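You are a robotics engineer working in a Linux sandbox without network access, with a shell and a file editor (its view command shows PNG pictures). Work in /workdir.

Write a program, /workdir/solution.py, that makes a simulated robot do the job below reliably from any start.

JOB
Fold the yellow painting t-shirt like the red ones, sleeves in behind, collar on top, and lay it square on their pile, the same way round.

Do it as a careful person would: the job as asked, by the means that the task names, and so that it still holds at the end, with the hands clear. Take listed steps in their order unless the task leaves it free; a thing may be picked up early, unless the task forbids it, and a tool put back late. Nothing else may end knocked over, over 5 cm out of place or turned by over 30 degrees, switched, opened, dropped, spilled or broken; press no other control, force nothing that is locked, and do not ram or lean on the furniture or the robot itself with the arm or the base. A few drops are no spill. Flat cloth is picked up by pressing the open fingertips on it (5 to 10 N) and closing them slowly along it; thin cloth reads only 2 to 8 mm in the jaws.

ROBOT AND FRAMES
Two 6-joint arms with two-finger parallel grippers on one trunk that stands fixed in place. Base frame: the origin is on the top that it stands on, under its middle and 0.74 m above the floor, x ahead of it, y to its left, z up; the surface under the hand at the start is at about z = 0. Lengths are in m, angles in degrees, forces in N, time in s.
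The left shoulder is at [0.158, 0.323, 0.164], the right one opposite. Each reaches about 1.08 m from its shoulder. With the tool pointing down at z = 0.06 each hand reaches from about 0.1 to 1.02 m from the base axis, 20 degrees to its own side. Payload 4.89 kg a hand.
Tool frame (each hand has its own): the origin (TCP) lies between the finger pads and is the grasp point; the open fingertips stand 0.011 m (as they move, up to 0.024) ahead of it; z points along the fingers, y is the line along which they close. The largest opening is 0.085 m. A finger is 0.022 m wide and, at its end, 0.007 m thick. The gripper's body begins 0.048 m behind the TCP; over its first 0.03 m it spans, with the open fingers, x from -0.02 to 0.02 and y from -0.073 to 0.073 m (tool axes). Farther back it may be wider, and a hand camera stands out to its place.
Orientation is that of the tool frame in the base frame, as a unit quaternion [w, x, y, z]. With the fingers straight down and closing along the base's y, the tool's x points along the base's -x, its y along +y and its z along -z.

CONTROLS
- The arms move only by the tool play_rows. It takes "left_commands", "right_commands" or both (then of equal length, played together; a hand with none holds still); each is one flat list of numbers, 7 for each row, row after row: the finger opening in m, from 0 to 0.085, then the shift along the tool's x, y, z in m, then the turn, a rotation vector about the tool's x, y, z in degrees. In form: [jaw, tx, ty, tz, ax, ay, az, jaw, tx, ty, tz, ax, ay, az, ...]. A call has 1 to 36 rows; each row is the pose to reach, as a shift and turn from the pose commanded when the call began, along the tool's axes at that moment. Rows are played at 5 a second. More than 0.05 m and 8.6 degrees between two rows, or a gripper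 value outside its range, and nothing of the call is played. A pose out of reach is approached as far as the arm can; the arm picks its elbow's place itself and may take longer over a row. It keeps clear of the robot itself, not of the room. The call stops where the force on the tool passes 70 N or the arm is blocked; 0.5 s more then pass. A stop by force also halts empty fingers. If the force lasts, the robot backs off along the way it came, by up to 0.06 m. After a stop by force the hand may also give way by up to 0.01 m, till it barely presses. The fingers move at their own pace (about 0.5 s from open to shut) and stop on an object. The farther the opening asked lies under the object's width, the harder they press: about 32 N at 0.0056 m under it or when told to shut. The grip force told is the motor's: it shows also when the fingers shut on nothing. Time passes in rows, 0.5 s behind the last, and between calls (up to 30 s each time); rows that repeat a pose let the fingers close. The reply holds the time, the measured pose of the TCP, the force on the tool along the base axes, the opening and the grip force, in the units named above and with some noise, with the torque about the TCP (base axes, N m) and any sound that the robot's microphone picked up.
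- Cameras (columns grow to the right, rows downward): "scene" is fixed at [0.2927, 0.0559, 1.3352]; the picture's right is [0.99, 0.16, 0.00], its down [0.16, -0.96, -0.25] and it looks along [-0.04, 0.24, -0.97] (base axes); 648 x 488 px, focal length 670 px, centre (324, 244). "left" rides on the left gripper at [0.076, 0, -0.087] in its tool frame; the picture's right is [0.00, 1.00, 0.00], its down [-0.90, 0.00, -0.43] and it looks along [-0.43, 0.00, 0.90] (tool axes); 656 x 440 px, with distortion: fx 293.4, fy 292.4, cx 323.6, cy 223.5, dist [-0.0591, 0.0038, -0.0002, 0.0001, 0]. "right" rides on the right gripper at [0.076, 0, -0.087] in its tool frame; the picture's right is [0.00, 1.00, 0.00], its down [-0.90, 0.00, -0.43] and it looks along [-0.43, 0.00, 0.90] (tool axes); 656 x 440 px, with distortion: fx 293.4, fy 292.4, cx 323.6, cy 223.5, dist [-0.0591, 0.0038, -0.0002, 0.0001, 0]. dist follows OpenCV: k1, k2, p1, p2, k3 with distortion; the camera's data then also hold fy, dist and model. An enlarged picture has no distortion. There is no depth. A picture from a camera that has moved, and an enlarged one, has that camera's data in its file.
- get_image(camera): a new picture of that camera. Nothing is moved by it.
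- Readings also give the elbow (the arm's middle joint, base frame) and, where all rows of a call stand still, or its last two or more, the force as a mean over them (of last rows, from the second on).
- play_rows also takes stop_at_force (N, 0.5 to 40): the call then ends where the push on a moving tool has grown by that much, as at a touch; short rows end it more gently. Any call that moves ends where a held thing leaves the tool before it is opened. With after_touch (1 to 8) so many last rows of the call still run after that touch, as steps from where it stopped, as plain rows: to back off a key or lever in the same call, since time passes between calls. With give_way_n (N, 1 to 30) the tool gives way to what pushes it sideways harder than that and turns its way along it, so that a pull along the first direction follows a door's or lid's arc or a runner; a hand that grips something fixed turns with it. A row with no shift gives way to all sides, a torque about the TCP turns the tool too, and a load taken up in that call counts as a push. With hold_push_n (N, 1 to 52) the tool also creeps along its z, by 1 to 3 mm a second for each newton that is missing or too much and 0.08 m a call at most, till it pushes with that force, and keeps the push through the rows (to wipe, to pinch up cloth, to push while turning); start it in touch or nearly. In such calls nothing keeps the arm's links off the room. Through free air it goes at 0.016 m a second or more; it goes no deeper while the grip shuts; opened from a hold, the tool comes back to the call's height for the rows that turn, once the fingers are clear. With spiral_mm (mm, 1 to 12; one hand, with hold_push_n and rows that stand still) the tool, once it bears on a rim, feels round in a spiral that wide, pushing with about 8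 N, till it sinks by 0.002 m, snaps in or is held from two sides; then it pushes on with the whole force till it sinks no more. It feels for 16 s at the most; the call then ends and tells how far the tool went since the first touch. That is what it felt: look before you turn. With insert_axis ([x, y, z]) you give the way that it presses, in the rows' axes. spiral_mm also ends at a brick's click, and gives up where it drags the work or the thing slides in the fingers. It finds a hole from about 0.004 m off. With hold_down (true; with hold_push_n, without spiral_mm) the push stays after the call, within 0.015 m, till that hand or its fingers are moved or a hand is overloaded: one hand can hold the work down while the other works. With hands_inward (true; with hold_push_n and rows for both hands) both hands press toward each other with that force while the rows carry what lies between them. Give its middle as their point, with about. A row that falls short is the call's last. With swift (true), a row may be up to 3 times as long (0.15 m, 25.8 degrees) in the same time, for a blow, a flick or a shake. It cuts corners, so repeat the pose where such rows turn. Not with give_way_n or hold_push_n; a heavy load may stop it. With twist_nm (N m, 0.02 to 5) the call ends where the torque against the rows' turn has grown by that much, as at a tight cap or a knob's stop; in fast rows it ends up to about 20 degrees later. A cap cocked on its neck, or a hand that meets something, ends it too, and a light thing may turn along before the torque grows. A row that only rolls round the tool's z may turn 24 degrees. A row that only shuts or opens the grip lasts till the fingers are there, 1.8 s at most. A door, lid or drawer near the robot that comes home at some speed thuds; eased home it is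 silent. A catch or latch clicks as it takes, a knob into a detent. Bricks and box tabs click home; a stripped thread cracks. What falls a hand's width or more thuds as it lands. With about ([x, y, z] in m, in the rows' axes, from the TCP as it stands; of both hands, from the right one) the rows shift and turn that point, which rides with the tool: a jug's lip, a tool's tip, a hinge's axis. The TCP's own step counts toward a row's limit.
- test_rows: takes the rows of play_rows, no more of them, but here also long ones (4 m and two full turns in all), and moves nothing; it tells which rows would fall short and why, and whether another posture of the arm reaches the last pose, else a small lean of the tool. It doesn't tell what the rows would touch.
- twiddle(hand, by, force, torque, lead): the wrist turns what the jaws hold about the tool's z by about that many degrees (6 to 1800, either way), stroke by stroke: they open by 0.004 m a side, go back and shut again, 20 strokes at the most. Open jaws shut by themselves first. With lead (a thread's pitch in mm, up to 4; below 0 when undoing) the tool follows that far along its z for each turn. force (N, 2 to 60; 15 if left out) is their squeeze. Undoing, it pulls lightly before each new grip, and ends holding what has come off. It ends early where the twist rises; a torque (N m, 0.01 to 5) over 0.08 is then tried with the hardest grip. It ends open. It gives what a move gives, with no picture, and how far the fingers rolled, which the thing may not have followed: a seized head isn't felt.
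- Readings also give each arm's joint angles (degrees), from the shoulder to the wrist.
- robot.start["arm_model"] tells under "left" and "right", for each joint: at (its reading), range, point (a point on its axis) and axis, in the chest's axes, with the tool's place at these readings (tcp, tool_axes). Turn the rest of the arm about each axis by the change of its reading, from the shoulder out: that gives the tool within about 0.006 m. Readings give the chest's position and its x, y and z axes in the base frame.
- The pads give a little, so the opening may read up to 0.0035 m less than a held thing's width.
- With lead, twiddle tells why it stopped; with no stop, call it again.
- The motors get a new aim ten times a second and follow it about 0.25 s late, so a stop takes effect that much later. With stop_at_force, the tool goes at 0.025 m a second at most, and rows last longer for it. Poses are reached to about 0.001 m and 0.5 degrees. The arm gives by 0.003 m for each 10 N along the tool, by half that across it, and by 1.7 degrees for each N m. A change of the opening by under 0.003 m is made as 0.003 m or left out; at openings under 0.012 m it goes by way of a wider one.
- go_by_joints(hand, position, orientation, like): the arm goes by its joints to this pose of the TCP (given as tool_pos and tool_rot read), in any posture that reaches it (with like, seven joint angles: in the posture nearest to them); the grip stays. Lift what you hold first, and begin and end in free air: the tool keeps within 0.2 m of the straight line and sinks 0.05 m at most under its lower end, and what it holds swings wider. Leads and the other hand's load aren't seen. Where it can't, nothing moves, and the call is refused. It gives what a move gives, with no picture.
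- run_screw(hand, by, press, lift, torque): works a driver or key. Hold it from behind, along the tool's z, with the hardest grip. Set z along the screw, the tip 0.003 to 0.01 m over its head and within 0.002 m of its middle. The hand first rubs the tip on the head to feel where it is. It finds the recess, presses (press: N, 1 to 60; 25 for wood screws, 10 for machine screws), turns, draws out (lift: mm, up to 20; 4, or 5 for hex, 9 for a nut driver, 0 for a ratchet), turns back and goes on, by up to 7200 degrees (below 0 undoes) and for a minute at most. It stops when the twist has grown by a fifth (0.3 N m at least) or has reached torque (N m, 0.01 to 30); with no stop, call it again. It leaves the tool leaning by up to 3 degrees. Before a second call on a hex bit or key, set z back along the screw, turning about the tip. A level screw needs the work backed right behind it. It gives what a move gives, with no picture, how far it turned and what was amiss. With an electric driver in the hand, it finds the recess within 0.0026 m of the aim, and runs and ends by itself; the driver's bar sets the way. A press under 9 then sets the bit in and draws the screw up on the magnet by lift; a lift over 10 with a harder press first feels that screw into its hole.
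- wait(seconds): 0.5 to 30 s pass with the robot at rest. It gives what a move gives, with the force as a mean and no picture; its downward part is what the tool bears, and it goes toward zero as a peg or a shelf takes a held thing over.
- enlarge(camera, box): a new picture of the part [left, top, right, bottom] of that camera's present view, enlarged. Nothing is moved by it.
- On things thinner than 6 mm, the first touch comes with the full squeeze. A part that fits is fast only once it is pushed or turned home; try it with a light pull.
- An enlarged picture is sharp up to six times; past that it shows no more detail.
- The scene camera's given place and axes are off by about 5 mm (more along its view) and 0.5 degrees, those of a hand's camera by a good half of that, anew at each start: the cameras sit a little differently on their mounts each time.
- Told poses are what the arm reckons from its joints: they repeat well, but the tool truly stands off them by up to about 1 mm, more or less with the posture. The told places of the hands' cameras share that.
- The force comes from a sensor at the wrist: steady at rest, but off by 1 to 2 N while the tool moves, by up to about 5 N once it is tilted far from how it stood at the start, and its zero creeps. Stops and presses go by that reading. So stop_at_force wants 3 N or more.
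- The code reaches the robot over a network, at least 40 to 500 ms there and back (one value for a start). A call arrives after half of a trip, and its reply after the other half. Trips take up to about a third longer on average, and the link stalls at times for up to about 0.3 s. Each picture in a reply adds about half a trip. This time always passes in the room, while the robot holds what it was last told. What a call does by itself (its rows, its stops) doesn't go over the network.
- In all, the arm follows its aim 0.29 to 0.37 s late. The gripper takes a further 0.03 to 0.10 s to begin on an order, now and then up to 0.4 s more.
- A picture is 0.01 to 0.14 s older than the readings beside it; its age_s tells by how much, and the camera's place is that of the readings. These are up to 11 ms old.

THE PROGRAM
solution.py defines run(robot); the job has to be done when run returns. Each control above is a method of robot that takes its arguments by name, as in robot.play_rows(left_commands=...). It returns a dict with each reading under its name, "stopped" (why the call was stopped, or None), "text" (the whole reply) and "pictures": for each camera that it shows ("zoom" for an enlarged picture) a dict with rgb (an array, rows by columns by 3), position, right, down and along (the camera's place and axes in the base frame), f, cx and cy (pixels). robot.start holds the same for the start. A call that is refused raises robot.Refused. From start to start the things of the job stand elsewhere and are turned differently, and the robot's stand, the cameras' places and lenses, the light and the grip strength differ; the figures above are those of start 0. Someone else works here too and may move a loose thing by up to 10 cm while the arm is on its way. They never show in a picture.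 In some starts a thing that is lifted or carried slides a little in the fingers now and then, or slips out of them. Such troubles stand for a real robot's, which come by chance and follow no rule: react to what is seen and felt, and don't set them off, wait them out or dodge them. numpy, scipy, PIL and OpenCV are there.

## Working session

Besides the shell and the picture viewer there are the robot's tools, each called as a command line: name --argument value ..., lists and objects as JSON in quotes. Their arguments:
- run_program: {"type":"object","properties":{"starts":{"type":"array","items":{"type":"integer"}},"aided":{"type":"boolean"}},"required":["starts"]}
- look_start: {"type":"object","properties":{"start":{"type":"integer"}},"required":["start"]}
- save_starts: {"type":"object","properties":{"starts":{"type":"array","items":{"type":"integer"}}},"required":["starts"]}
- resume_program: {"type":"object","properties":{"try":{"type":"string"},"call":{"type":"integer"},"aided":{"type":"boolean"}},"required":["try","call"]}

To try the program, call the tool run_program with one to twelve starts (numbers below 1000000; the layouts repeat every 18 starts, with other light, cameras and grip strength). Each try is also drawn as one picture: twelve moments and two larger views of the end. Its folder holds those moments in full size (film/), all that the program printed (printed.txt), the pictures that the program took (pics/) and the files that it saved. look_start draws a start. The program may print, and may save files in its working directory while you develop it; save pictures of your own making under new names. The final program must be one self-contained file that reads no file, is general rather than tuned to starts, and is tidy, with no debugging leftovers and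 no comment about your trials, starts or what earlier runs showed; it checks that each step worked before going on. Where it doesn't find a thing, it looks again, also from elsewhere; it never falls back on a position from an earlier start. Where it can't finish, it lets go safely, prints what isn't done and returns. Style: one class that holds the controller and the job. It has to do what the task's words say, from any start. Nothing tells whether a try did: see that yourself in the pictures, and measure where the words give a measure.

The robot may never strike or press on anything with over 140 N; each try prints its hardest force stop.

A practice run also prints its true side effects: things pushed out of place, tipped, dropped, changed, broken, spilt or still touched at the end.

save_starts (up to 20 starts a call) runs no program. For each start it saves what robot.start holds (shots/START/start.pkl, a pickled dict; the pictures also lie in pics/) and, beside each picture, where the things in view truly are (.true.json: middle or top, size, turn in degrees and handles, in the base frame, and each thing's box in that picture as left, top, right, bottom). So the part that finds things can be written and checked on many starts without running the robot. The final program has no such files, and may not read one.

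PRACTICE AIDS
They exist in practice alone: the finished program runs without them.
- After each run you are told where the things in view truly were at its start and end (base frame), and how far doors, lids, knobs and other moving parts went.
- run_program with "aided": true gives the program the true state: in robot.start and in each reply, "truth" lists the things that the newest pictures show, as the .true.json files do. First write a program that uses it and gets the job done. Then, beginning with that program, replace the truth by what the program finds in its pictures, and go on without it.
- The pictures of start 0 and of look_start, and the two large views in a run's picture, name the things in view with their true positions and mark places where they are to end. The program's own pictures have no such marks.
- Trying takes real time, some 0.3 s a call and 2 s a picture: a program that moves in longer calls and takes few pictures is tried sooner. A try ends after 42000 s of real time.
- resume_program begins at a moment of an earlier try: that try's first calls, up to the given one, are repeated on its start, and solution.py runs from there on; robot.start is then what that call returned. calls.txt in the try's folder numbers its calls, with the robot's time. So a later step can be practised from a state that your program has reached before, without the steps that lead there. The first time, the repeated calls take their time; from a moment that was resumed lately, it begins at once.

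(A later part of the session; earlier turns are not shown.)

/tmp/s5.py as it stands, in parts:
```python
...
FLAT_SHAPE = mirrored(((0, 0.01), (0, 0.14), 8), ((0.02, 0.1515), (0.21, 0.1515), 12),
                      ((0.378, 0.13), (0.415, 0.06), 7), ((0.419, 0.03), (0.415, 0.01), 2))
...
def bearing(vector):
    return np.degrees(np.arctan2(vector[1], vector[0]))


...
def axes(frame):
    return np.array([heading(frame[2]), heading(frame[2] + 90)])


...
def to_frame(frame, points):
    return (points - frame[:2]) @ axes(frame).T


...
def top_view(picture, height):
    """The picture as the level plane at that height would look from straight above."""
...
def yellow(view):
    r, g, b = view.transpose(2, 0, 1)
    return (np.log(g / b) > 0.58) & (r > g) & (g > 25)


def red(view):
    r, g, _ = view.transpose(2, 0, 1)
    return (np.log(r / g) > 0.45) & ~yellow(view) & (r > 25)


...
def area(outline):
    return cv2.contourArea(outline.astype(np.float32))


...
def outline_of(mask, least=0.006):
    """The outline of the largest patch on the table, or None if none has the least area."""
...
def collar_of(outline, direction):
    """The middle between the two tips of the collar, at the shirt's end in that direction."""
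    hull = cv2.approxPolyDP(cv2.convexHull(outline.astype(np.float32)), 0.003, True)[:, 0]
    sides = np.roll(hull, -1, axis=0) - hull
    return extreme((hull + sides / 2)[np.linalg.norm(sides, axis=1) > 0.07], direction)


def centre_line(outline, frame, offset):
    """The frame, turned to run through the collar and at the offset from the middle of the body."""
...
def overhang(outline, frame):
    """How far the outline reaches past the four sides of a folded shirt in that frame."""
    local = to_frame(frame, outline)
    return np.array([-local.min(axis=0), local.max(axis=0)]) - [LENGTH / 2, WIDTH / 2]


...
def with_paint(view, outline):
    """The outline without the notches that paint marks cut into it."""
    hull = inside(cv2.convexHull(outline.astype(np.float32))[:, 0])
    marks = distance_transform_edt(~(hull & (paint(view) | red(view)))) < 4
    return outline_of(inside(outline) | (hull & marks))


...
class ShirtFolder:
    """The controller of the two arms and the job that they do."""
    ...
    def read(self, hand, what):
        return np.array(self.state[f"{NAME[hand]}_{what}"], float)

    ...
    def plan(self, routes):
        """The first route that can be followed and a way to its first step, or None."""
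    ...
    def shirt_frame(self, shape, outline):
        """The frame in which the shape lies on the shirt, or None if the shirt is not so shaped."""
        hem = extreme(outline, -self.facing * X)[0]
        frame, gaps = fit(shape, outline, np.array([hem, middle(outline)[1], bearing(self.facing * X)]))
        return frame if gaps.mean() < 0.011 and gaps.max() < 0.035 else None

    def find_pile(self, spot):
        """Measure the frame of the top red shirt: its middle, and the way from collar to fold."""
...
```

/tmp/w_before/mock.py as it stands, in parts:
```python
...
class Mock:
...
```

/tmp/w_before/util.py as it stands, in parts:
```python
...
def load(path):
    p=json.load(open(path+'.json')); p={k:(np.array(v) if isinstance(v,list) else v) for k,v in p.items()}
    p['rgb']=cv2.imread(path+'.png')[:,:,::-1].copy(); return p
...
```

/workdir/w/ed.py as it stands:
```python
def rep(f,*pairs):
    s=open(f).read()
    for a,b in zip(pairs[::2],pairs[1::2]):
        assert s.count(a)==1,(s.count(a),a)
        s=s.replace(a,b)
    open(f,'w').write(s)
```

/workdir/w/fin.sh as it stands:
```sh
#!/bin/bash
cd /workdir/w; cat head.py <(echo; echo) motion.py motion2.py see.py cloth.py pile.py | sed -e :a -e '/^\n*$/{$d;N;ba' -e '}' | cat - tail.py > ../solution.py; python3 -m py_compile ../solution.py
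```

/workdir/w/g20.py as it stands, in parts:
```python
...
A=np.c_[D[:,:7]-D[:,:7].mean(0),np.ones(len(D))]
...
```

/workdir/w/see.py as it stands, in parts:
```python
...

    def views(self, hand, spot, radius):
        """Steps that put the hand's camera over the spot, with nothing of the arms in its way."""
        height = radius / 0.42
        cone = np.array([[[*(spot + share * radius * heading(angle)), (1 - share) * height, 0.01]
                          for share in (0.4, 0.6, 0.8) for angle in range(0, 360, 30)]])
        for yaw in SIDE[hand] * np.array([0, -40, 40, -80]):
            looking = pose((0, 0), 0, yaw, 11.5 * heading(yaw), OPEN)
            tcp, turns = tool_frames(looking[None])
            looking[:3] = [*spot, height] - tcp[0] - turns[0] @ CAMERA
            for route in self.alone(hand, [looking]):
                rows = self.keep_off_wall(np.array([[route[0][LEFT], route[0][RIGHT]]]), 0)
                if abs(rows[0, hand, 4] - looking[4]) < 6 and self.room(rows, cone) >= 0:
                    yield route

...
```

View /tmp/m.png

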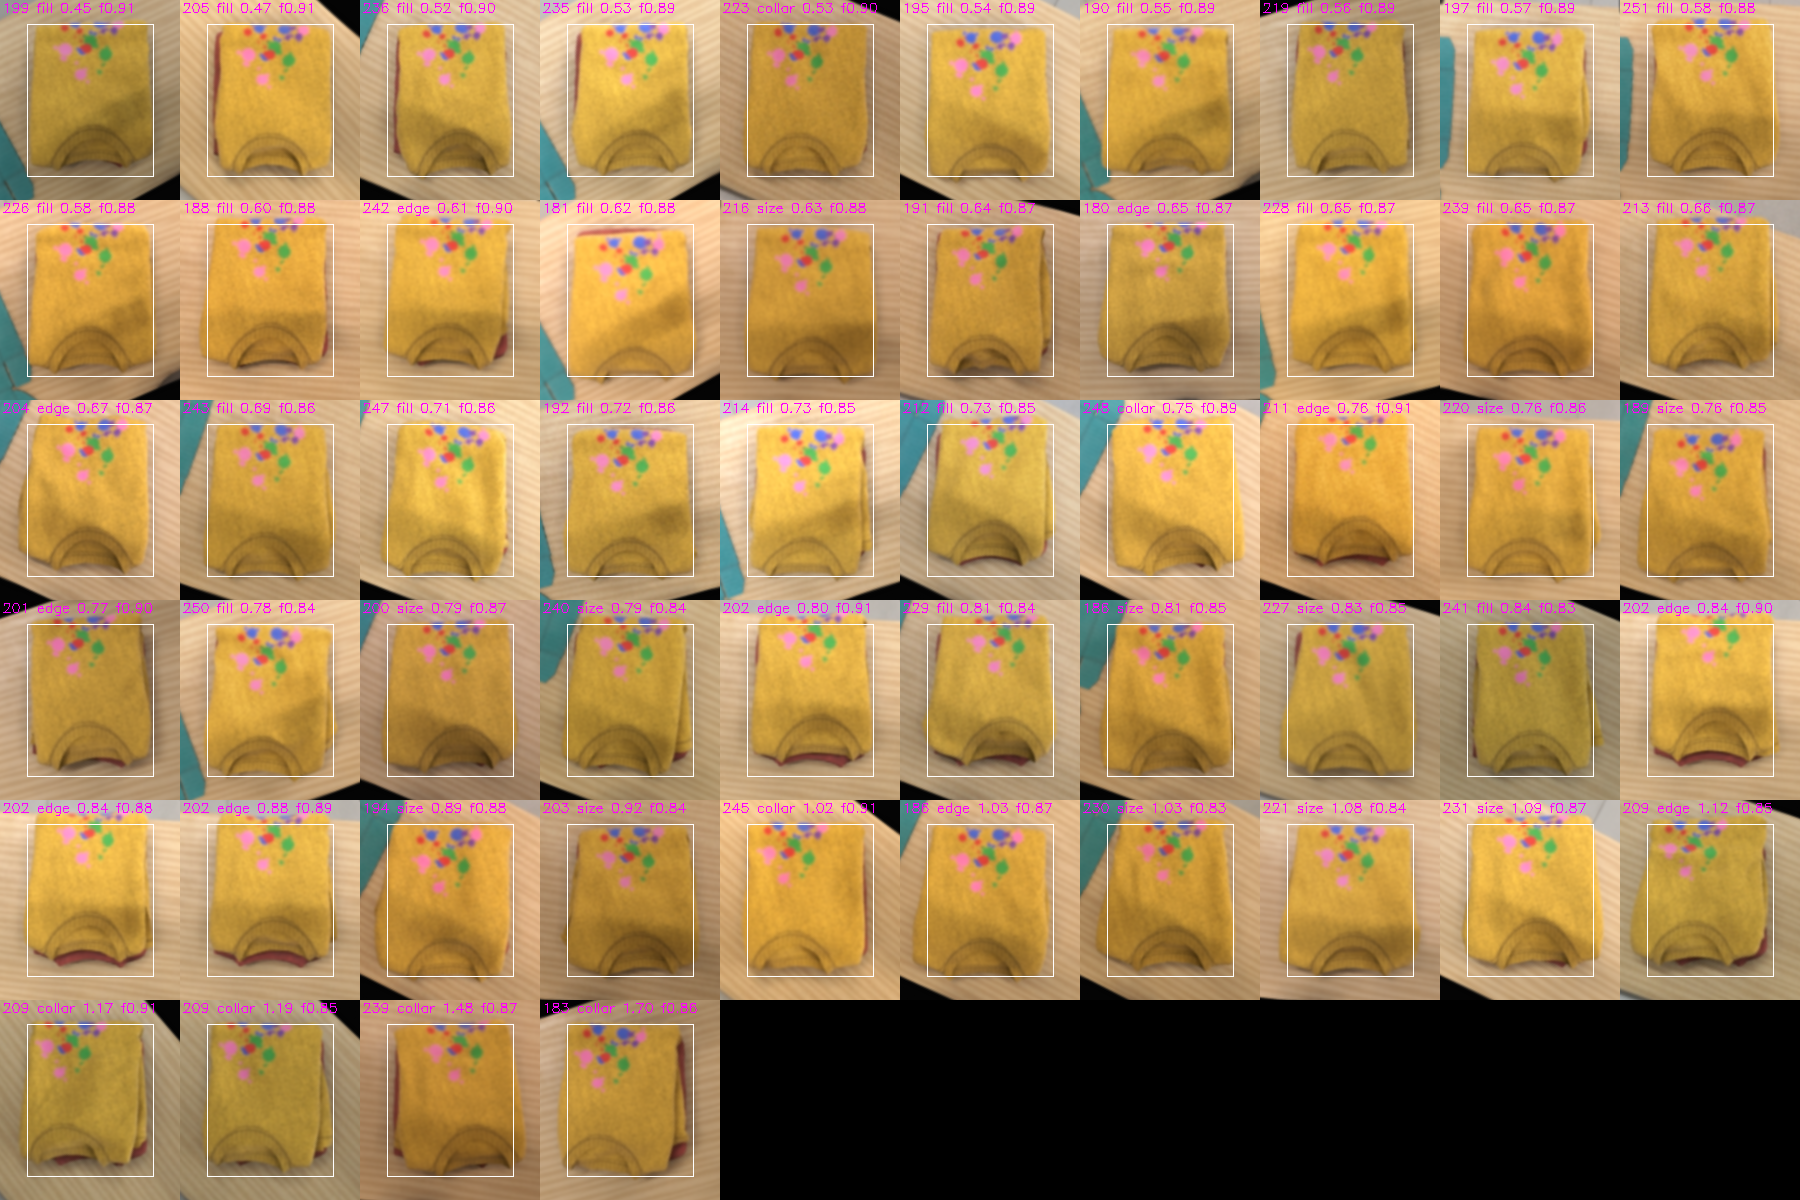

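```bash
cd /workdir/w; OMP_NUM_THREADS=1 python g18.py 044_start245 036_start209 044_start239
```

```text
209 138 [ 6.54000e-01  2.80000e-02 -1.78311e+02] collar 16 87/88 89/91 88/89 86/87 88/86
209 346 [ 6.59000e-01  1.30000e-02 -1.78985e+02] collar 5 84/85 87/86 85/86 82/81 81/82
209 582 [ 6.56000e-01  1.50000e-02 -1.78607e+02] collar 7 83/86 83/84 83/82 81/78 80/80
239 109 [ 1.400e-01 -1.000e-03  1.036e+00] collar -11 82/79 82/83 85/82 83/84 84/85
239 357 [0.141 0.001 0.667] collar -13 81/85 83/76 83/81 84/80 85/86
245 125 [ 6.56000e-01  2.20000e-02 -1.78693e+02] collar 12 83/85 85/83 83/84 83/82 83/82
```

View /tmp/m.png

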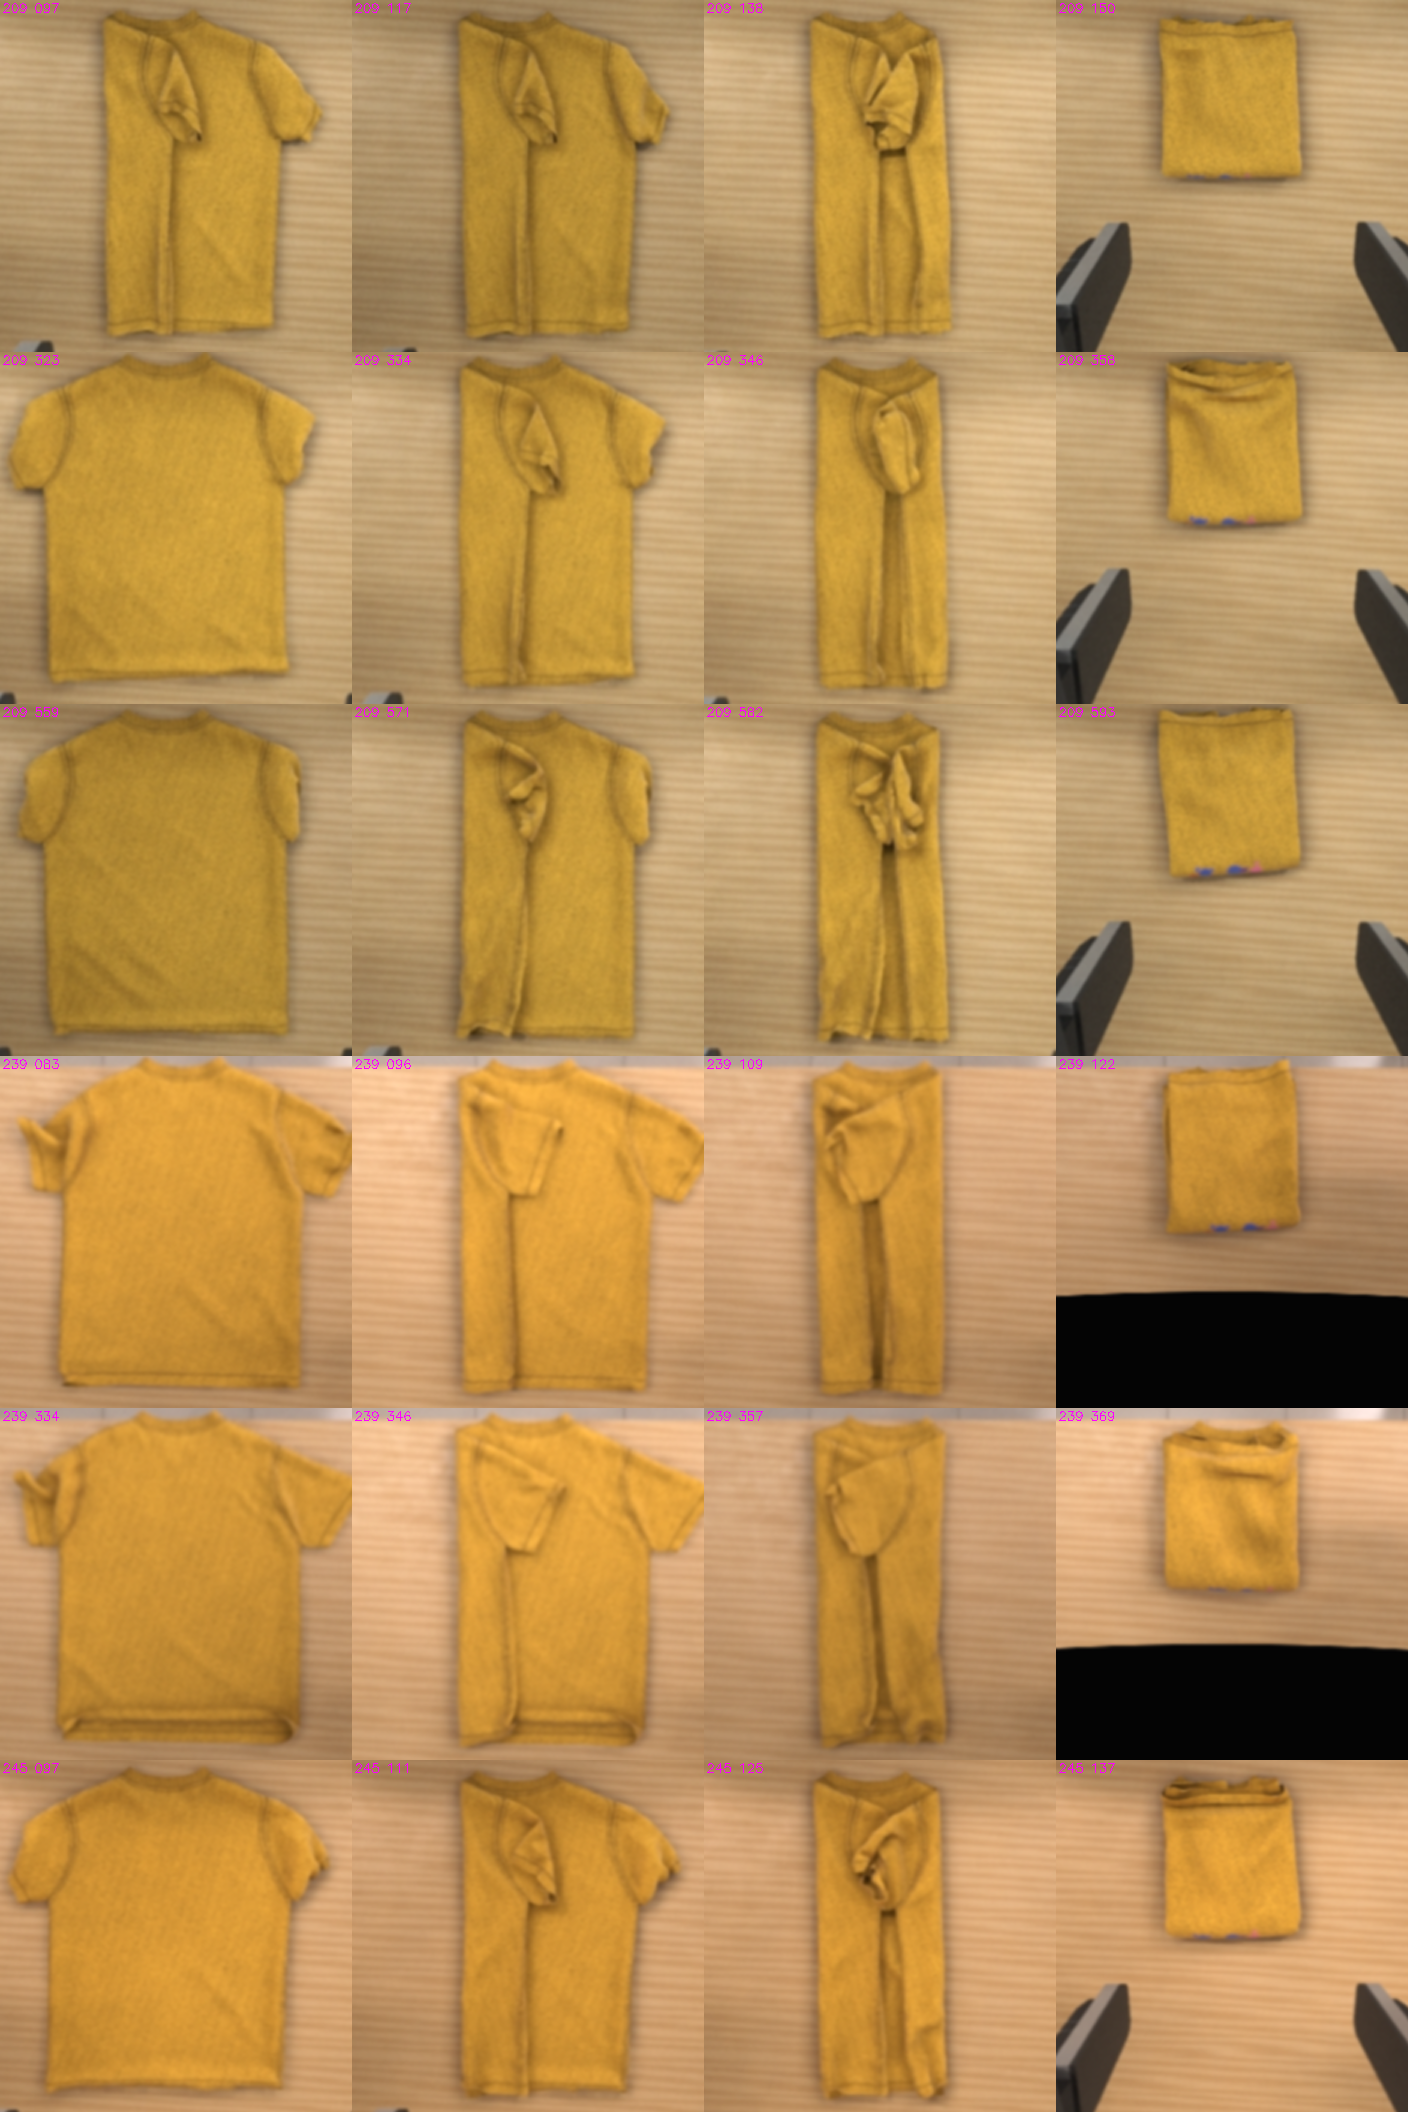

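```bash
cd /workdir/w; head -3 g20.py g16.py | cut -c1-200; cat > g22.py <<'E'
# crease of each side fold against its grip: g22.py run...
from h1 import *
from mock import Mock
import json,pickle
np.set_printoptions(suppress=True,precision=2,linewidth=200)
s=ShirtFolder(Mock(6,[])); D=[]
for run in sorted(sum((glob.glob('/workdir/runs/%s*'%r) for r in sys.argv[1:]),[])):
    st=int(run.split('start')[1]); s.facing=f=-1 if st%18 in (3,7,11) else 1; seen=[]
    for p in sorted(glob.glob(run+'/pics/*t.png'))[2:]:
        pos=json.load(open(p[:-4]+'.json'))['position']
        if pos[2]<0.395 or abs(pos[1])>0.2: continue
        o=outline_of(yellow(top_view(load(p[:-4]),0.006)))
        if o is not None: seen.append(o)
    for i,o in enumerate(seen):
        w=np.ptp(o,axis=0)
        if w[0]>0.38 and w[1]<0.23 and i+1<len(seen) and np.ptp(seen[i+1],axis=0)[0]<0.3:
            j=i-2
            while np.ptp(seen[j],axis=0)[1]<0.35: j-=1
            row=[st,f]
            for side,b4,af in ((1,seen[j],seen[j+1]),(-1,seen[i-1],o)):
                fr=s.shirt_frame(FLAT_SHAPE[side*FLAT_SHAPE[:,1]>-0.07],b4); fr=centre_line(b4,fr,0.032 if side<0 else 0); L=to_frame(fr,b4)*[1,side]; U=L[L[:,0]>0.26]
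                level,cuff=U[U[:,1]>U[:,1].max()-0.012].mean(0); A=to_frame(fr,af)*[1,side]
                c0,c1=(side*to_frame(fr,collar_of(q,axes(fr)[0]))[1] for q in (b4,af))
                row+=[1000*v for v in (level,cuff,c0,c1,*[A[abs(A[:,0]-l)<0.006,1].max() for l in (0.04,0.2,0.35)])]
            D.append(row)
D=np.array(D); pickle.dump(D,open('/tmp/D.pkl','wb'))
for r in D[np.lexsort((D[:,2],D[:,1]))]: print('%3d %2d |'%tuple(r[:2]),*['lev %3d cuff %3d col %3d>%3d crease %3d %3d %3d |'%tuple(q) for q in (r[2:9],r[9:])])
E
OMP_NUM_THREADS=1 python g22.py 034 036 037 044
```

```text
==> g20.py <==
# each stack against the strip, the packet and the hands' lean: g19.py run...
from h1 import *
from mock import Mock

==> g16.py <==
# strips and packets of final runs (first attempt)
from h1 import *
ims=[]Traceback (most recent call last):
  File "/workdir/w/g22.py", line 21, in <module>
    fr=s.shirt_frame(FLAT_SHAPE[side*FLAT_SHAPE[:,1]>-0.07],b4); fr=centre_line(b4,fr,0.032 if side<0 else 0); L=to_frame(fr,b4)*[1,side]; U=L[L[:,0]>0.26]
                                                                    ~~~~~~~~~~~^^^^^^^^^^^^^^^^^^^^^^^^^^^^^^
  File "/workdir/solution.py", line 266, in centre_line
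    along, across = to_frame(frame, outline).T
                    ~~~~~~~~^^^^^^^^^^^^^^^^
  File "/workdir/solution.py", line 82, in to_frame
    return (points - frame[:2]) @ axes(frame).T
                     ~~~~~^^^^
TypeError: 'NoneType' object is not subscriptable
```

```bash
cd /workdir/w; python - <<'E'
s=open('g22.py').read()
s=s.replace("while np.ptp(seen[j],axis=0)[1]<0.35: j-=1","while area(seen[j])<area(seen[i-1])+0.012: j-=1")
open('g22.py','w').write(s)
E
OMP_NUM_THREADS=1 python g22.py 034 036 037 044
```

```text
Traceback (most recent call last):
  File "/workdir/w/g22.py", line 21, in <module>
    fr=s.shirt_frame(FLAT_SHAPE[side*FLAT_SHAPE[:,1]>-0.07],b4); fr=centre_line(b4,fr,0.032 if side<0 else 0); L=to_frame(fr,b4)*[1,side]; U=L[L[:,0]>0.26]
                                                                    ~~~~~~~~~~~^^^^^^^^^^^^^^^^^^^^^^^^^^^^^^
  File "/workdir/solution.py", line 266, in centre_line
    along, across = to_frame(frame, outline).T
                    ~~~~~~~~^^^^^^^^^^^^^^^^
  File "/workdir/solution.py", line 82, in to_frame
    return (points - frame[:2]) @ axes(frame).T
                     ~~~~~^^^^
TypeError: 'NoneType' object is not subscriptable
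```

```bash
cd /workdir/w; python - <<'E'
s=open('g22.py').read()
s=s.replace("b4); fr=centre_line","b4)\n                if fr is None: print('skip',st,side); break\n                fr=centre_line").replace("            D.append(row)","            if len(row)==16: D.append(row)")
open('g22.py','w').write(s)
E
OMP_NUM_THREADS=1 python g22.py 034 036 037 044
```

```text
skip 236 1
209 -1 | lev 280 cuff 204 col   2>  5 crease  74  73  74 | lev 283 cuff 194 col  -4> -4 crease  94  99  97 |
245 -1 | lev 284 cuff 206 col   1>  7 crease  76  73  76 | lev 301 cuff 207 col  -4> -3 crease  95  92  93 |
223 -1 | lev 286 cuff 197 col   2>  6 crease  80  81  80 | lev 295 cuff 212 col  -2>  0 crease  89  85  83 |
209 -1 | lev 291 cuff 204 col   0>  0 crease  75  77  73 | lev 334 cuff 187 col   0>  4 crease  95  96  90 |
183 -1 | lev 294 cuff 190 col   1>  3 crease  75  72  70 | lev 300 cuff 212 col  -3>  0 crease  99  97  95 |
219 -1 | lev 299 cuff 190 col   0>  4 crease  83  81  80 | lev 294 cuff 209 col  -2>  0 crease  90  85  79 |
205 -1 | lev 300 cuff 194 col   0>  5 crease  88  89  88 | lev 296 cuff 198 col  -1>  0 crease  87  79  80 |
201 -1 | lev 301 cuff 189 col   1>  4 crease  71  78  76 | lev 284 cuff 185 col  -2>  1 crease  92  83  81 |
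209 -1 | lev 302 cuff 188 col   0> -3 crease  75  73  70 | lev 315 cuff 168 col  -1> -1 crease  94  89  86 |
241 -1 | lev 305 cuff 186 col   0>  1 crease  86  81  77 | lev 313 cuff 221 col  -2>  0 crease  86  80  77 |
191 -1 | lev 308 cuff 189 col   0>  3 crease  87  83  80 | lev 307 cuff 190 col  -3>  3 crease  81  79  77 |
205 -1 | lev 309 cuff 195 col   0>  3 crease  89  87  85 | lev 314 cuff 218 col  -1>  0 crease  86  82  81 |
227 -1 | lev 315 cuff 187 col   0>  5 crease  81  76  77 | lev 288 cuff 194 col  -4>  0 crease  86  83  85 |
181  1 | lev 301 cuff 194 col   1>  7 crease  82  89  99 | lev 278 cuff 210 col   0>  1 crease  87  80  80 |
204  1 | lev 305 cuff 196 col   0>  1 crease  87  88  84 | lev 304 cuff 223 col   0>  3 crease  85  77  77 |
230  1 | lev 306 cuff 190 col   2>  3 crease  88  88  91 | lev 318 cuff 231 col  -1>  1 crease  82  79  78 |
221  1 | lev 307 cuff 200 col   0>  0 crease  81  82  84 | lev 316 cuff 228 col  -1>  3 crease  91  82  84 |
229  1 | lev 307 cuff 193 col   3>  6 crease  92  90  93 | lev 313 cuff 228 col  -2>  5 crease  76  75  69 |
200  1 | lev 309 cuff 195 col   1>  3 crease  88  89  91 | lev 311 cuff 230 col  -1>  3 crease  88  85  82 |
192  1 | lev 310 cuff 195 col   1>  6 crease  76  81  83 | lev 316 cuff 236 col  -1>  1 crease  83  84  86 |
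235  1 | lev 311 cuff 224 col   1>  6 crease  91  85  85 | lev 303 cuff 217 col  -3>  1 crease  82  78  74 |
251  1 | lev 311 cuff 228 col   3>  2 crease  92  90  89 | lev 308 cuff 213 col  -2> -1 crease  87  83  82 |
194  1 | lev 315 cuff 235 col   1>  4 crease  88  87  89 | lev 296 cuff 200 col  -1> -1 crease  82  85  78 |
199  1 | lev 316 cuff 235 col   1>  4 crease  88  88  88 | lev 315 cuff 220 col  -1> -1 crease  86  82  77 |
197  1 | lev 317 cuff 187 col   2>  6 crease  82  87  88 | lev 309 cuff 230 col  -1>  1 crease  85  79  75 |
248  1 | lev 318 cuff 222 col   0>  1 crease  87  91  91 | lev 315 cuff 220 col   0>  0 crease  85  86  83 |
202  1 | lev 318 cuff 229 col   0>  1 crease  88  91  87 | lev 324 cuff 234 col   0>  7 crease  83  82  82 |
242  1 | lev 320 cuff 229 col   1>  4 crease  92  93  94 | lev 318 cuff 226 col   0>  1 crease  84  79  74 |
214  1 | lev 322 cuff 233 col   2> 11 crease  90  82  79 | lev 311 cuff 228 col  -5>  3 crease  84  78  76 |
226  1 | lev 322 cuff 235 col   2>  5 crease  88  83  84 | lev 301 cuff 211 col  -3> -4 crease  88  83  81 |
202  1 | lev 323 cuff 211 col  -1>  3 crease  90  89  90 | lev 325 cuff 230 col  -1>  0 crease  85  81  81 |
240  1 | lev 324 cuff 244 col   0>  6 crease  88  91  93 | lev 318 cuff 234 col   0>  3 crease  82  78  77 |
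203  1 | lev 324 cuff 216 col   1>  4 crease  86  83  86 | lev 313 cuff 225 col  -2>  1 crease  88  83  80 |
186  1 | lev 324 cuff 205 col   0>  5 crease  87  91  88 | lev 322 cuff 233 col   0>  5 crease  89  86  82 |
189  1 | lev 324 cuff 231 col   1>  3 crease  86  84  82 | lev 314 cuff 219 col  -2>  4 crease  87  82  83 |
212  1 | lev 325 cuff 216 col   3>  8 crease  87  86  91 | lev 316 cuff 230 col  -3>  0 crease  76  76  73 |
243  1 | lev 325 cuff 234 col   1>  5 crease  88  87  86 | lev 317 cuff 218 col  -1>  0 crease  85  80  76 |
195  1 | lev 326 cuff 234 col   0>  5 crease  87  84  84 | lev 305 cuff 199 col  -2> -1 crease  90  81  78 |
188  1 | lev 328 cuff 233 col   0>  4 crease  86  88  92 | lev 307 cuff 218 col  -1>  0 crease  86  83  79 |
250  1 | lev 328 cuff 235 col   0>  4 crease  85  78  78 | lev 323 cuff 224 col  -2>  0 crease  85  84  81 |
180  1 | lev 329 cuff 228 col   0>  3 crease  89  88  91 | lev 301 cuff 198 col  -1>  1 crease  78  76  74 |
220  1 | lev 329 cuff 193 col   0>  4 crease  87  86  86 | lev 313 cuff 217 col  -1>  1 crease  92  82  79 |
213  1 | lev 329 cuff 235 col   2>  5 crease  90  88  88 | lev 317 cuff 222 col  -2> -2 crease  87  82  78 |
216  1 | lev 331 cuff 208 col   1>  0 crease  87  89  87 | lev 320 cuff 233 col   0>  3 crease  94  86  86 |
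211  1 | lev 332 cuff 217 col   1>  3 crease  89  91  93 | lev 313 cuff 232 col   0>  4 crease  81  76  74 |
231  1 | lev 332 cuff 228 col   0>  4 crease  87  90  88 | lev 316 cuff 225 col   0>  1 crease  91  90  87 |
222  1 | lev 334 cuff 224 col   2>  4 crease  91  90  88 | lev 311 cuff 227 col  -1>  3 crease  82  77  76 |
239  1 | lev 339 cuff 213 col   0>  4 crease  89  93  99 | lev 315 cuff 237 col   0>  2 crease  78  78  78 |
247  1 | lev 339 cuff 210 col   1>  6 crease  87  90  93 | lev 317 cuff 231 col  -1>  4 crease  85  78  74 |
202  1 | lev 340 cuff 201 col   1>  8 crease  88  91  95 | lev 310 cuff 224 col  -1>  1 crease  81  74  76 |
239  1 | lev 343 cuff 214 col   0>  3 crease  96  95  99 | lev 324 cuff 242 col  -1>  8 crease  86  79  83 |
186  1 | lev 344 cuff 184 col   1>  7 crease  87  87  87 | lev 310 cuff 229 col  -1>  0 crease  90  82  83 |
228  1 | lev 346 cuff 190 col   2>  7 crease  87  88  89 | lev 316 cuff 231 col  -1>  1 crease  87  83  79 |
190  1 | lev 349 cuff 190 col   1>  7 crease  88  91  89 | lev 319 cuff 221 col   0> -1 crease  91  84  81 |
202  1 | lev 351 cuff 200 col   0>  6 crease  88  91  89 | lev 280 cuff 215 col  -1>  5 crease  81  77  75 |
```

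```bash
cd /workdir/w; cat > g23.py <<'E'
from h1 import *
from mock import Mock
import json,pickle
np.set_printoptions(suppress=True,precision=2,linewidth=200)
s=ShirtFolder(Mock(6,[])); D=pickle.load(open('/tmp/D.pkl','rb')); R=[]
for run in sorted(sum((glob.glob('/workdir/runs/%s*'%r) for r in sys.argv[1:]),[])):
    st=int(run.split('start')[1])
    T=json.load(open(glob.glob('/workdir/shots/%d/**/*scene.true.json'%(st%18),recursive=True)[0])); T=T if isinstance(T,list) else T['things']
    t=max((t for t in T if 'red t' in t['name']),key=lambda t:t['centre'][2]); tr=np.array([*t['centre'][:2],t['yaw']-90])
    P=sorted((p[:-4] for p in glob.glob(run+'/pics/*t.png')),key=lambda p:int(p.split('/')[-1].split('_')[0]))[2:]; N=[int(p.split('/')[-1].split('_')[0]) for p in P]
    i=next((i for i in range(len(P)-2) if N[i+1]==N[i]+1 and 'left' in P[i] and 'right' in P[i+1]),None)
    if i is None or not (D[:,0]==st).any(): continue
    v=top_view(load(P[i-2]),0.034); s.find=lambda *a:(v,outline_of(red(v))); s.find_pile(None); v2=top_view(load(P[i+2]),0.054); o=with_paint(v2,outline_of(yellow(v2))); sd=overhang(o,s.pile); off=500*(sd[1]-sd[0])@axes(s.pile)
    for k in range(i-2,i-6,-1):
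        try: v=top_view(load(P[k]),0.034); s.find_pile(None)
        except Exception: continue
        e=1000*(s.pile-tr)[:2]
        if np.hypot(*e)<20:
            d=D[D[:,0]==st]; asym=(d[:,1]*(d[:,6:9].mean(1)-d[:,13:16].mean(1))/2).mean(); j=json.load(open(P[k]+'.json')); yaw=bearing(j['right'])-90
            print(st,'L%2d'%(st%18),P[k].split('_')[-1],'yaw %3d'%yaw,'pile error %5.1f %5.1f'%tuple(e),'crease shift %5.1f'%asym,'stack offset %5.1f %5.1f'%tuple(off))
            if 'left' in P[k]: R.append([*e,asym,*off])
            break
R=np.array(R); print(R.mean(0),R.std(0)); print(np.corrcoef(R.T))
E
OMP_NUM_THREADS=1 python g23.py 034 036 037 044
```

```text
180 L 0 left yaw   0 pile error  -1.2   4.2 crease shift   6.9 stack offset   5.7   9.4
181 L 1 left yaw   0 pile error  -7.4   2.8 crease shift   3.9 stack offset  -9.1   2.3
183 L 3 right yaw   0 pile error   1.6  -1.7 crease shift  12.3 stack offset  -4.1 -10.0
186 L 6 left yaw   0 pile error  -5.3  -4.4 crease shift   1.2 stack offset  -9.5  11.4
188 L 8 left yaw   0 pile error  -0.4   1.4 crease shift   3.2 stack offset  10.3  11.1
189 L 9 left yaw   0 pile error  -6.0  -2.4 crease shift  -0.0 stack offset  -9.9   6.3
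190 L10 left yaw   0 pile error  -3.3   0.6 crease shift   2.1 stack offset   1.1   5.0
191 L11 right yaw   0 pile error   5.2   3.5 crease shift  -2.3 stack offset  -0.9  -0.1
192 L12 left yaw   0 pile error  -5.4  -0.8 crease shift  -2.2 stack offset  -5.0   2.1
194 L14 left yaw   0 pile error  -3.9   1.6 crease shift   3.2 stack offset  -6.5   9.1
197 L17 left yaw   0 pile error  -6.7   1.4 crease shift   3.0 stack offset  -6.1   4.2
199 L 1 left yaw   0 pile error  -0.9   4.8 crease shift   3.1 stack offset   6.5  -5.1
200 L 2 left yaw   0 pile error  -2.0  -1.0 crease shift   2.2 stack offset   6.5   3.6
201 L 3 right yaw   0 pile error   2.4  -0.5 crease shift   4.9 stack offset -12.9   5.4
202 L 4 left yaw   0 pile error   0.7   3.1 crease shift   5.0 stack offset  20.7   4.1
203 L 5 left yaw   0 pile error  -4.3  -0.6 crease shift   0.8 stack offset  -1.6  -0.2
204 L 6 left yaw   0 pile error  -5.1   2.3 crease shift   3.3 stack offset   5.0  14.0
205 L 7 right yaw   0 pile error   0.4   7.5 crease shift  -2.6 stack offset  -3.9   1.3
209 L11 right yaw   0 pile error   4.0   3.3 crease shift   9.7 stack offset  -8.8 -20.9
211 L13 left yaw   0 pile error  -0.4   0.4 crease shift   7.1 stack offset  17.1   3.2
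212 L14 left yaw   0 pile error   0.2  -0.3 crease shift   6.4 stack offset  13.3   6.1
214 L16 left yaw   0 pile error  -4.4   2.2 crease shift   2.2 stack offset  -1.9   0.2
216 L 0 left yaw   0 pile error  -8.0  -3.9 crease shift  -0.7 stack offset  -6.1  -0.4
219 L 3 right yaw   0 pile error   6.0   1.3 crease shift   1.6 stack offset  -5.1   1.2
220 L 4 left yaw   0 pile error  -6.7  -0.7 crease shift   0.8 stack offset  -6.0  -4.1
221 L 5 left yaw   0 pile error  -3.3  -1.7 crease shift  -1.7 stack offset   0.7   1.7
223 L 7 right yaw   0 pile error  -0.4   0.5 crease shift   2.5 stack offset   0.6  -7.7
226 L10 left yaw   0 pile error  -5.2  -0.4 crease shift   0.4 stack offset   1.7  -3.8
227 L11 right yaw   0 pile error  -1.3   3.8 crease shift   3.5 stack offset  -1.2  -3.4
228 L12 left yaw   0 pile error  -1.7   2.1 crease shift   2.6 stack offset   5.0  -5.6
229 L13 left yaw   0 pile error  -3.6   2.5 crease shift   9.2 stack offset  13.6   7.4
230 L14 left yaw   0 pile error  -1.9   0.5 crease shift   4.7 stack offset   3.7  11.1
231 L15 left yaw   0 pile error  -2.8  -2.3 crease shift  -0.6 stack offset  12.0   2.8
235 L 1 left yaw   0 pile error  -3.3   4.7 crease shift   4.5 stack offset   1.7  -3.7
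239 L 5 left yaw   0 pile error  -0.6   3.6 crease shift   7.5 stack offset   4.2 -13.8
240 L 6 left yaw   0 pile error   3.4   1.5 crease shift   5.7 stack offset   3.8   7.7
241 L 7 right yaw   0 pile error  11.0   8.9 crease shift  -0.1 stack offset  -8.3   8.6
242 L 8 left yaw   0 pile error  -1.7   4.0 crease shift   7.0 stack offset  12.0   5.6
243 L 9 left yaw   0 pile error  -3.1  -0.6 crease shift   3.4 stack offset  -2.7   0.9
245 L11 right yaw   0 pile error   2.8  -1.5 crease shift   9.2 stack offset   2.8 -10.8
247 L13 left yaw   0 pile error  -6.2  -0.2 crease shift   5.5 stack offset  -4.0   8.8
248 L14 left yaw   0 pile error  -5.1  -0.4 crease shift   2.6 stack offset  10.3  -7.2
250 L16 left yaw   0 pile error  -4.1  -2.0 crease shift  -1.4 stack offset  -3.4   1.2
251 L17 left yaw   0 pile error  -1.1  -0.4 crease shift   3.1 stack offset   5.4  -5.2
[-3.26  0.64  3.06  2.59  2.66] [2.55 2.31 2.81 7.84 6.13]
[[ 1.    0.41  0.5   0.7   0.03]
 [ 0.41  1.    0.66  0.38 -0.1 ]
 [ 0.5   0.66  1.    0.53  0.15]
 [ 0.7   0.38  0.53  1.   -0.01]
 [ 0.03 -0.1   0.15 -0.01  1.  ]]
```

```bash
cd /workdir/w; python - <<'E'
from ed import rep
rep('see.py','def views(self, hand, spot, radius):','def views(self, hand, spot, radius, turns=(0, -40, 40, -80)):','np.array([0, -40, 40, -80])','np.array(turns)')
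E
./fin.sh; cat > t34.py <<'E'
from h1 import *
from mock import Mock
for st,x in ((1,0.33),(1,0.36),(0,0.36),(0,0.39),(7,0.42),(7,0.45)):
    s=ShirtFolder(Mock(st,[]))
    for r in (0.2,0.245):
        print(st,x,r,*[[t for t in range(-180,141,20) if s.plan(s.views(h,np.array([x,0.0]),r,[t]))] for h in HANDS])
E
OMP_NUM_THREADS=1 python t34.py; cat > g24.py <<'E'
from h1 import *
from mock import Mock
import json
s=ShirtFolder(Mock(6,[]))
for run in sorted(sum((glob.glob('/workdir/runs/%s*'%r) for r in sys.argv[1:]),[])):
    F=[]
    for p in sorted(glob.glob(run+'/pics/*t.png'))[2:40]:
        j=json.load(open(p[:-4]+'.json'))
        if abs(j['position'][1])<0.4 or j['position'][2]<0.39: continue
        try: v=top_view(load(p[:-4]),0.034); o=outline_of(red(v)); s.find=lambda *a:(v,o); s.find_pile(None)
        except Exception: continue
        F.append((s.pile,j.get('age_s')))
    print(run[-3:],*['%.1f,%.1f(%s)'%(*1000*(f-F[0][0])[:2],a) for f,a in F if np.hypot(*(f-F[0][0])[:2])<0.012][:4])
E
OMP_NUM_THREADS=1 python g24.py 037 044
```

```text
1 0.33 0.2 [-180, -160, -140, -120, -100, -80, -60, -40, -20, 0, 20, 40, 60, 80, 100, 120] [-180, -160, -140, -120, -100, -80, -60, -40, -20, 0, 20, 40, 60, 80, 100, 120]
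1 0.33 0.245 [-180, -160, -140, -120, -100, -80, -60, -40, -20, 0, 20, 40, 60, 80, 100, 120] [-180, -160, -140, -120, -100, -80, -60, -40, -20, 0, 20, 40, 60, 80, 100, 120]
1 0.36 0.2 [-180, -160, -140, -120, -100, -80, -60, -40, -20, 0, 20, 40, 60, 80, 100, 120] [-180, -160, -140, -120, -100, -80, -60, -40, -20, 0, 20, 40, 60, 80, 100, 120]
1 0.36 0.245 [-180, -160, -140, -120, -100, -80, -60, -40, -20, 0, 20, 40, 60, 80, 100, 120] [-180, -160, -140, -120, -100, -80, -60, -40, -20, 0, 20, 40, 60, 80, 100, 120]
0 0.36 0.2 [-180, -160, -140, -120, -100, -80, -60, -40, -20, 0, 20, 40, 60, 80, 100, 120] [-180, -160, -140, -120, -100, -80, -60, -40, -20, 0, 20, 40, 60, 80, 100, 120]
0 0.36 0.245 [-180, -160, -140, -120, -100, -80, -60, -40, -20, 0, 20, 40, 60, 80, 100, 120] [-180, -160, -140, -120, -100, -80, -60, -40, -20, 0, 20, 40, 60, 80, 100, 120]
0 0.39 0.2 [-180, -160, -140, -120, -100, -80, -60, -40, -20, 0, 20, 40, 60, 80, 100, 120] [-180, -160, -140, -120, -100, -80, -60, -40, -20, 0, 20, 40, 60, 80, 100, 120]
0 0.39 0.245 [-180, -160, -140, -120, -100, -80, -60, -40, -20, 0, 20, 40, 60, 80, 100, 120] [-180, -160, -140, -120, -100, -80, -60, -40, -20, 0, 20, 40, 60, 80, 100, 120]
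7 0.42 0.2 [-180, -160, -140, -120, -100, -80, -60, -40, -20, 0, 20, 40, 60, 80, 100, 120] [-180, -160, -140, -120, -100, -80, -60, -40, -20, 0, 20, 40, 60, 80, 100, 120]
7 0.42 0.245 [-180, -160, -140, -120, -100, -80, -60, -40, -20, 0, 20, 40, 60, 80, 100, 120] [-180, -160, -140, -120, -100, -80, -60, -40, -20, 0, 20, 40, 60, 80, 100, 120]
7 0.45 0.2 [-180, -160, -140, -120, -100, -80, -60, -40, -20, 0, 20, 40, 60, 80, 100, 120] [-180, -160, -140, -120, -100, -80, -60, -40, -20, 0, 20, 40, 60, 80, 100, 120]
7 0.45 0.245 [-180, -160, -140, -120, -100, -80, -20, 0, 20, 40, 60, 80, 100, 120] [-180, -160, -140, -120, -100, -80, -20, 0, 20, 40, 60, 80, 100, 120]
216 0.0,0.0(0.027) -1.3,-0.7(0.034)
219 0.0,0.0(0.041) 0.1,-0.4(0.037)
220 0.0,0.0(0.035) -0.3,0.6(0.023)
221 0.0,0.0(0.016) -0.0,-0.1(0.035)
222 0.0,0.0(0.029) 0.7,0.5(0.027)
223 0.0,0.0(0.034) -0.3,-0.9(0.037)
226 0.0,0.0(0.043) -0.9,-0.6(0.029)
227 0.0,0.0(0.018) 0.1,-0.8(0.029) -1.0,1.8(0.041) 0.0,-1.1(0.033)
228 0.0,0.0(0.049) 0.1,0.3(0.041)
229 0.0,0.0(0.078) -0.0,0.4(0.103) -0.4,0.5(0.081)
230 0.0,0.0(0.039) 0.1,0.4(0.043) -0.5,1.6(0.038)
231 0.0,0.0(0.034) 0.0,0.2(0.045)
235 0.0,0.0(0.026) -0.1,2.6(0.042) -0.5,3.0(0.053)
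236 0.0,0.0(0.041) -0.6,0.2(0.021)
239 0.0,0.0(0.05) 0.3,-0.0(0.024) -4.0,8.6(0.04) -4.1,8.8(0.041)
240 0.0,0.0(0.031) 0.4,0.6(0.056) 0.1,0.9(0.056)
241 0.0,0.0(0.116) 1.4,-0.9(0.103) 2.0,-0.4(0.122) 6.0,6.6(0.096)
242 0.0,0.0(0.123) -1.6,0.7(0.101) -1.8,0.7(0.105)
243 0.0,0.0(0.026) -0.3,-0.3(0.043) 1.2,2.6(0.025)
245 0.0,0.0(0.04) -0.8,-0.9(0.02) -1.0,-1.2(0.051)
247 0.0,0.0(0.038) -0.3,0.6(0.052) -0.3,0.4(0.037)
248 0.0,0.0(0.022) -1.4,-0.5(0.025) 3.5,4.5(0.021)
250 0.0,0.0(0.035) -0.1,-0.2(0.051)
251 0.0,0.0(0.021) 0.6,0.3(0.05)
```

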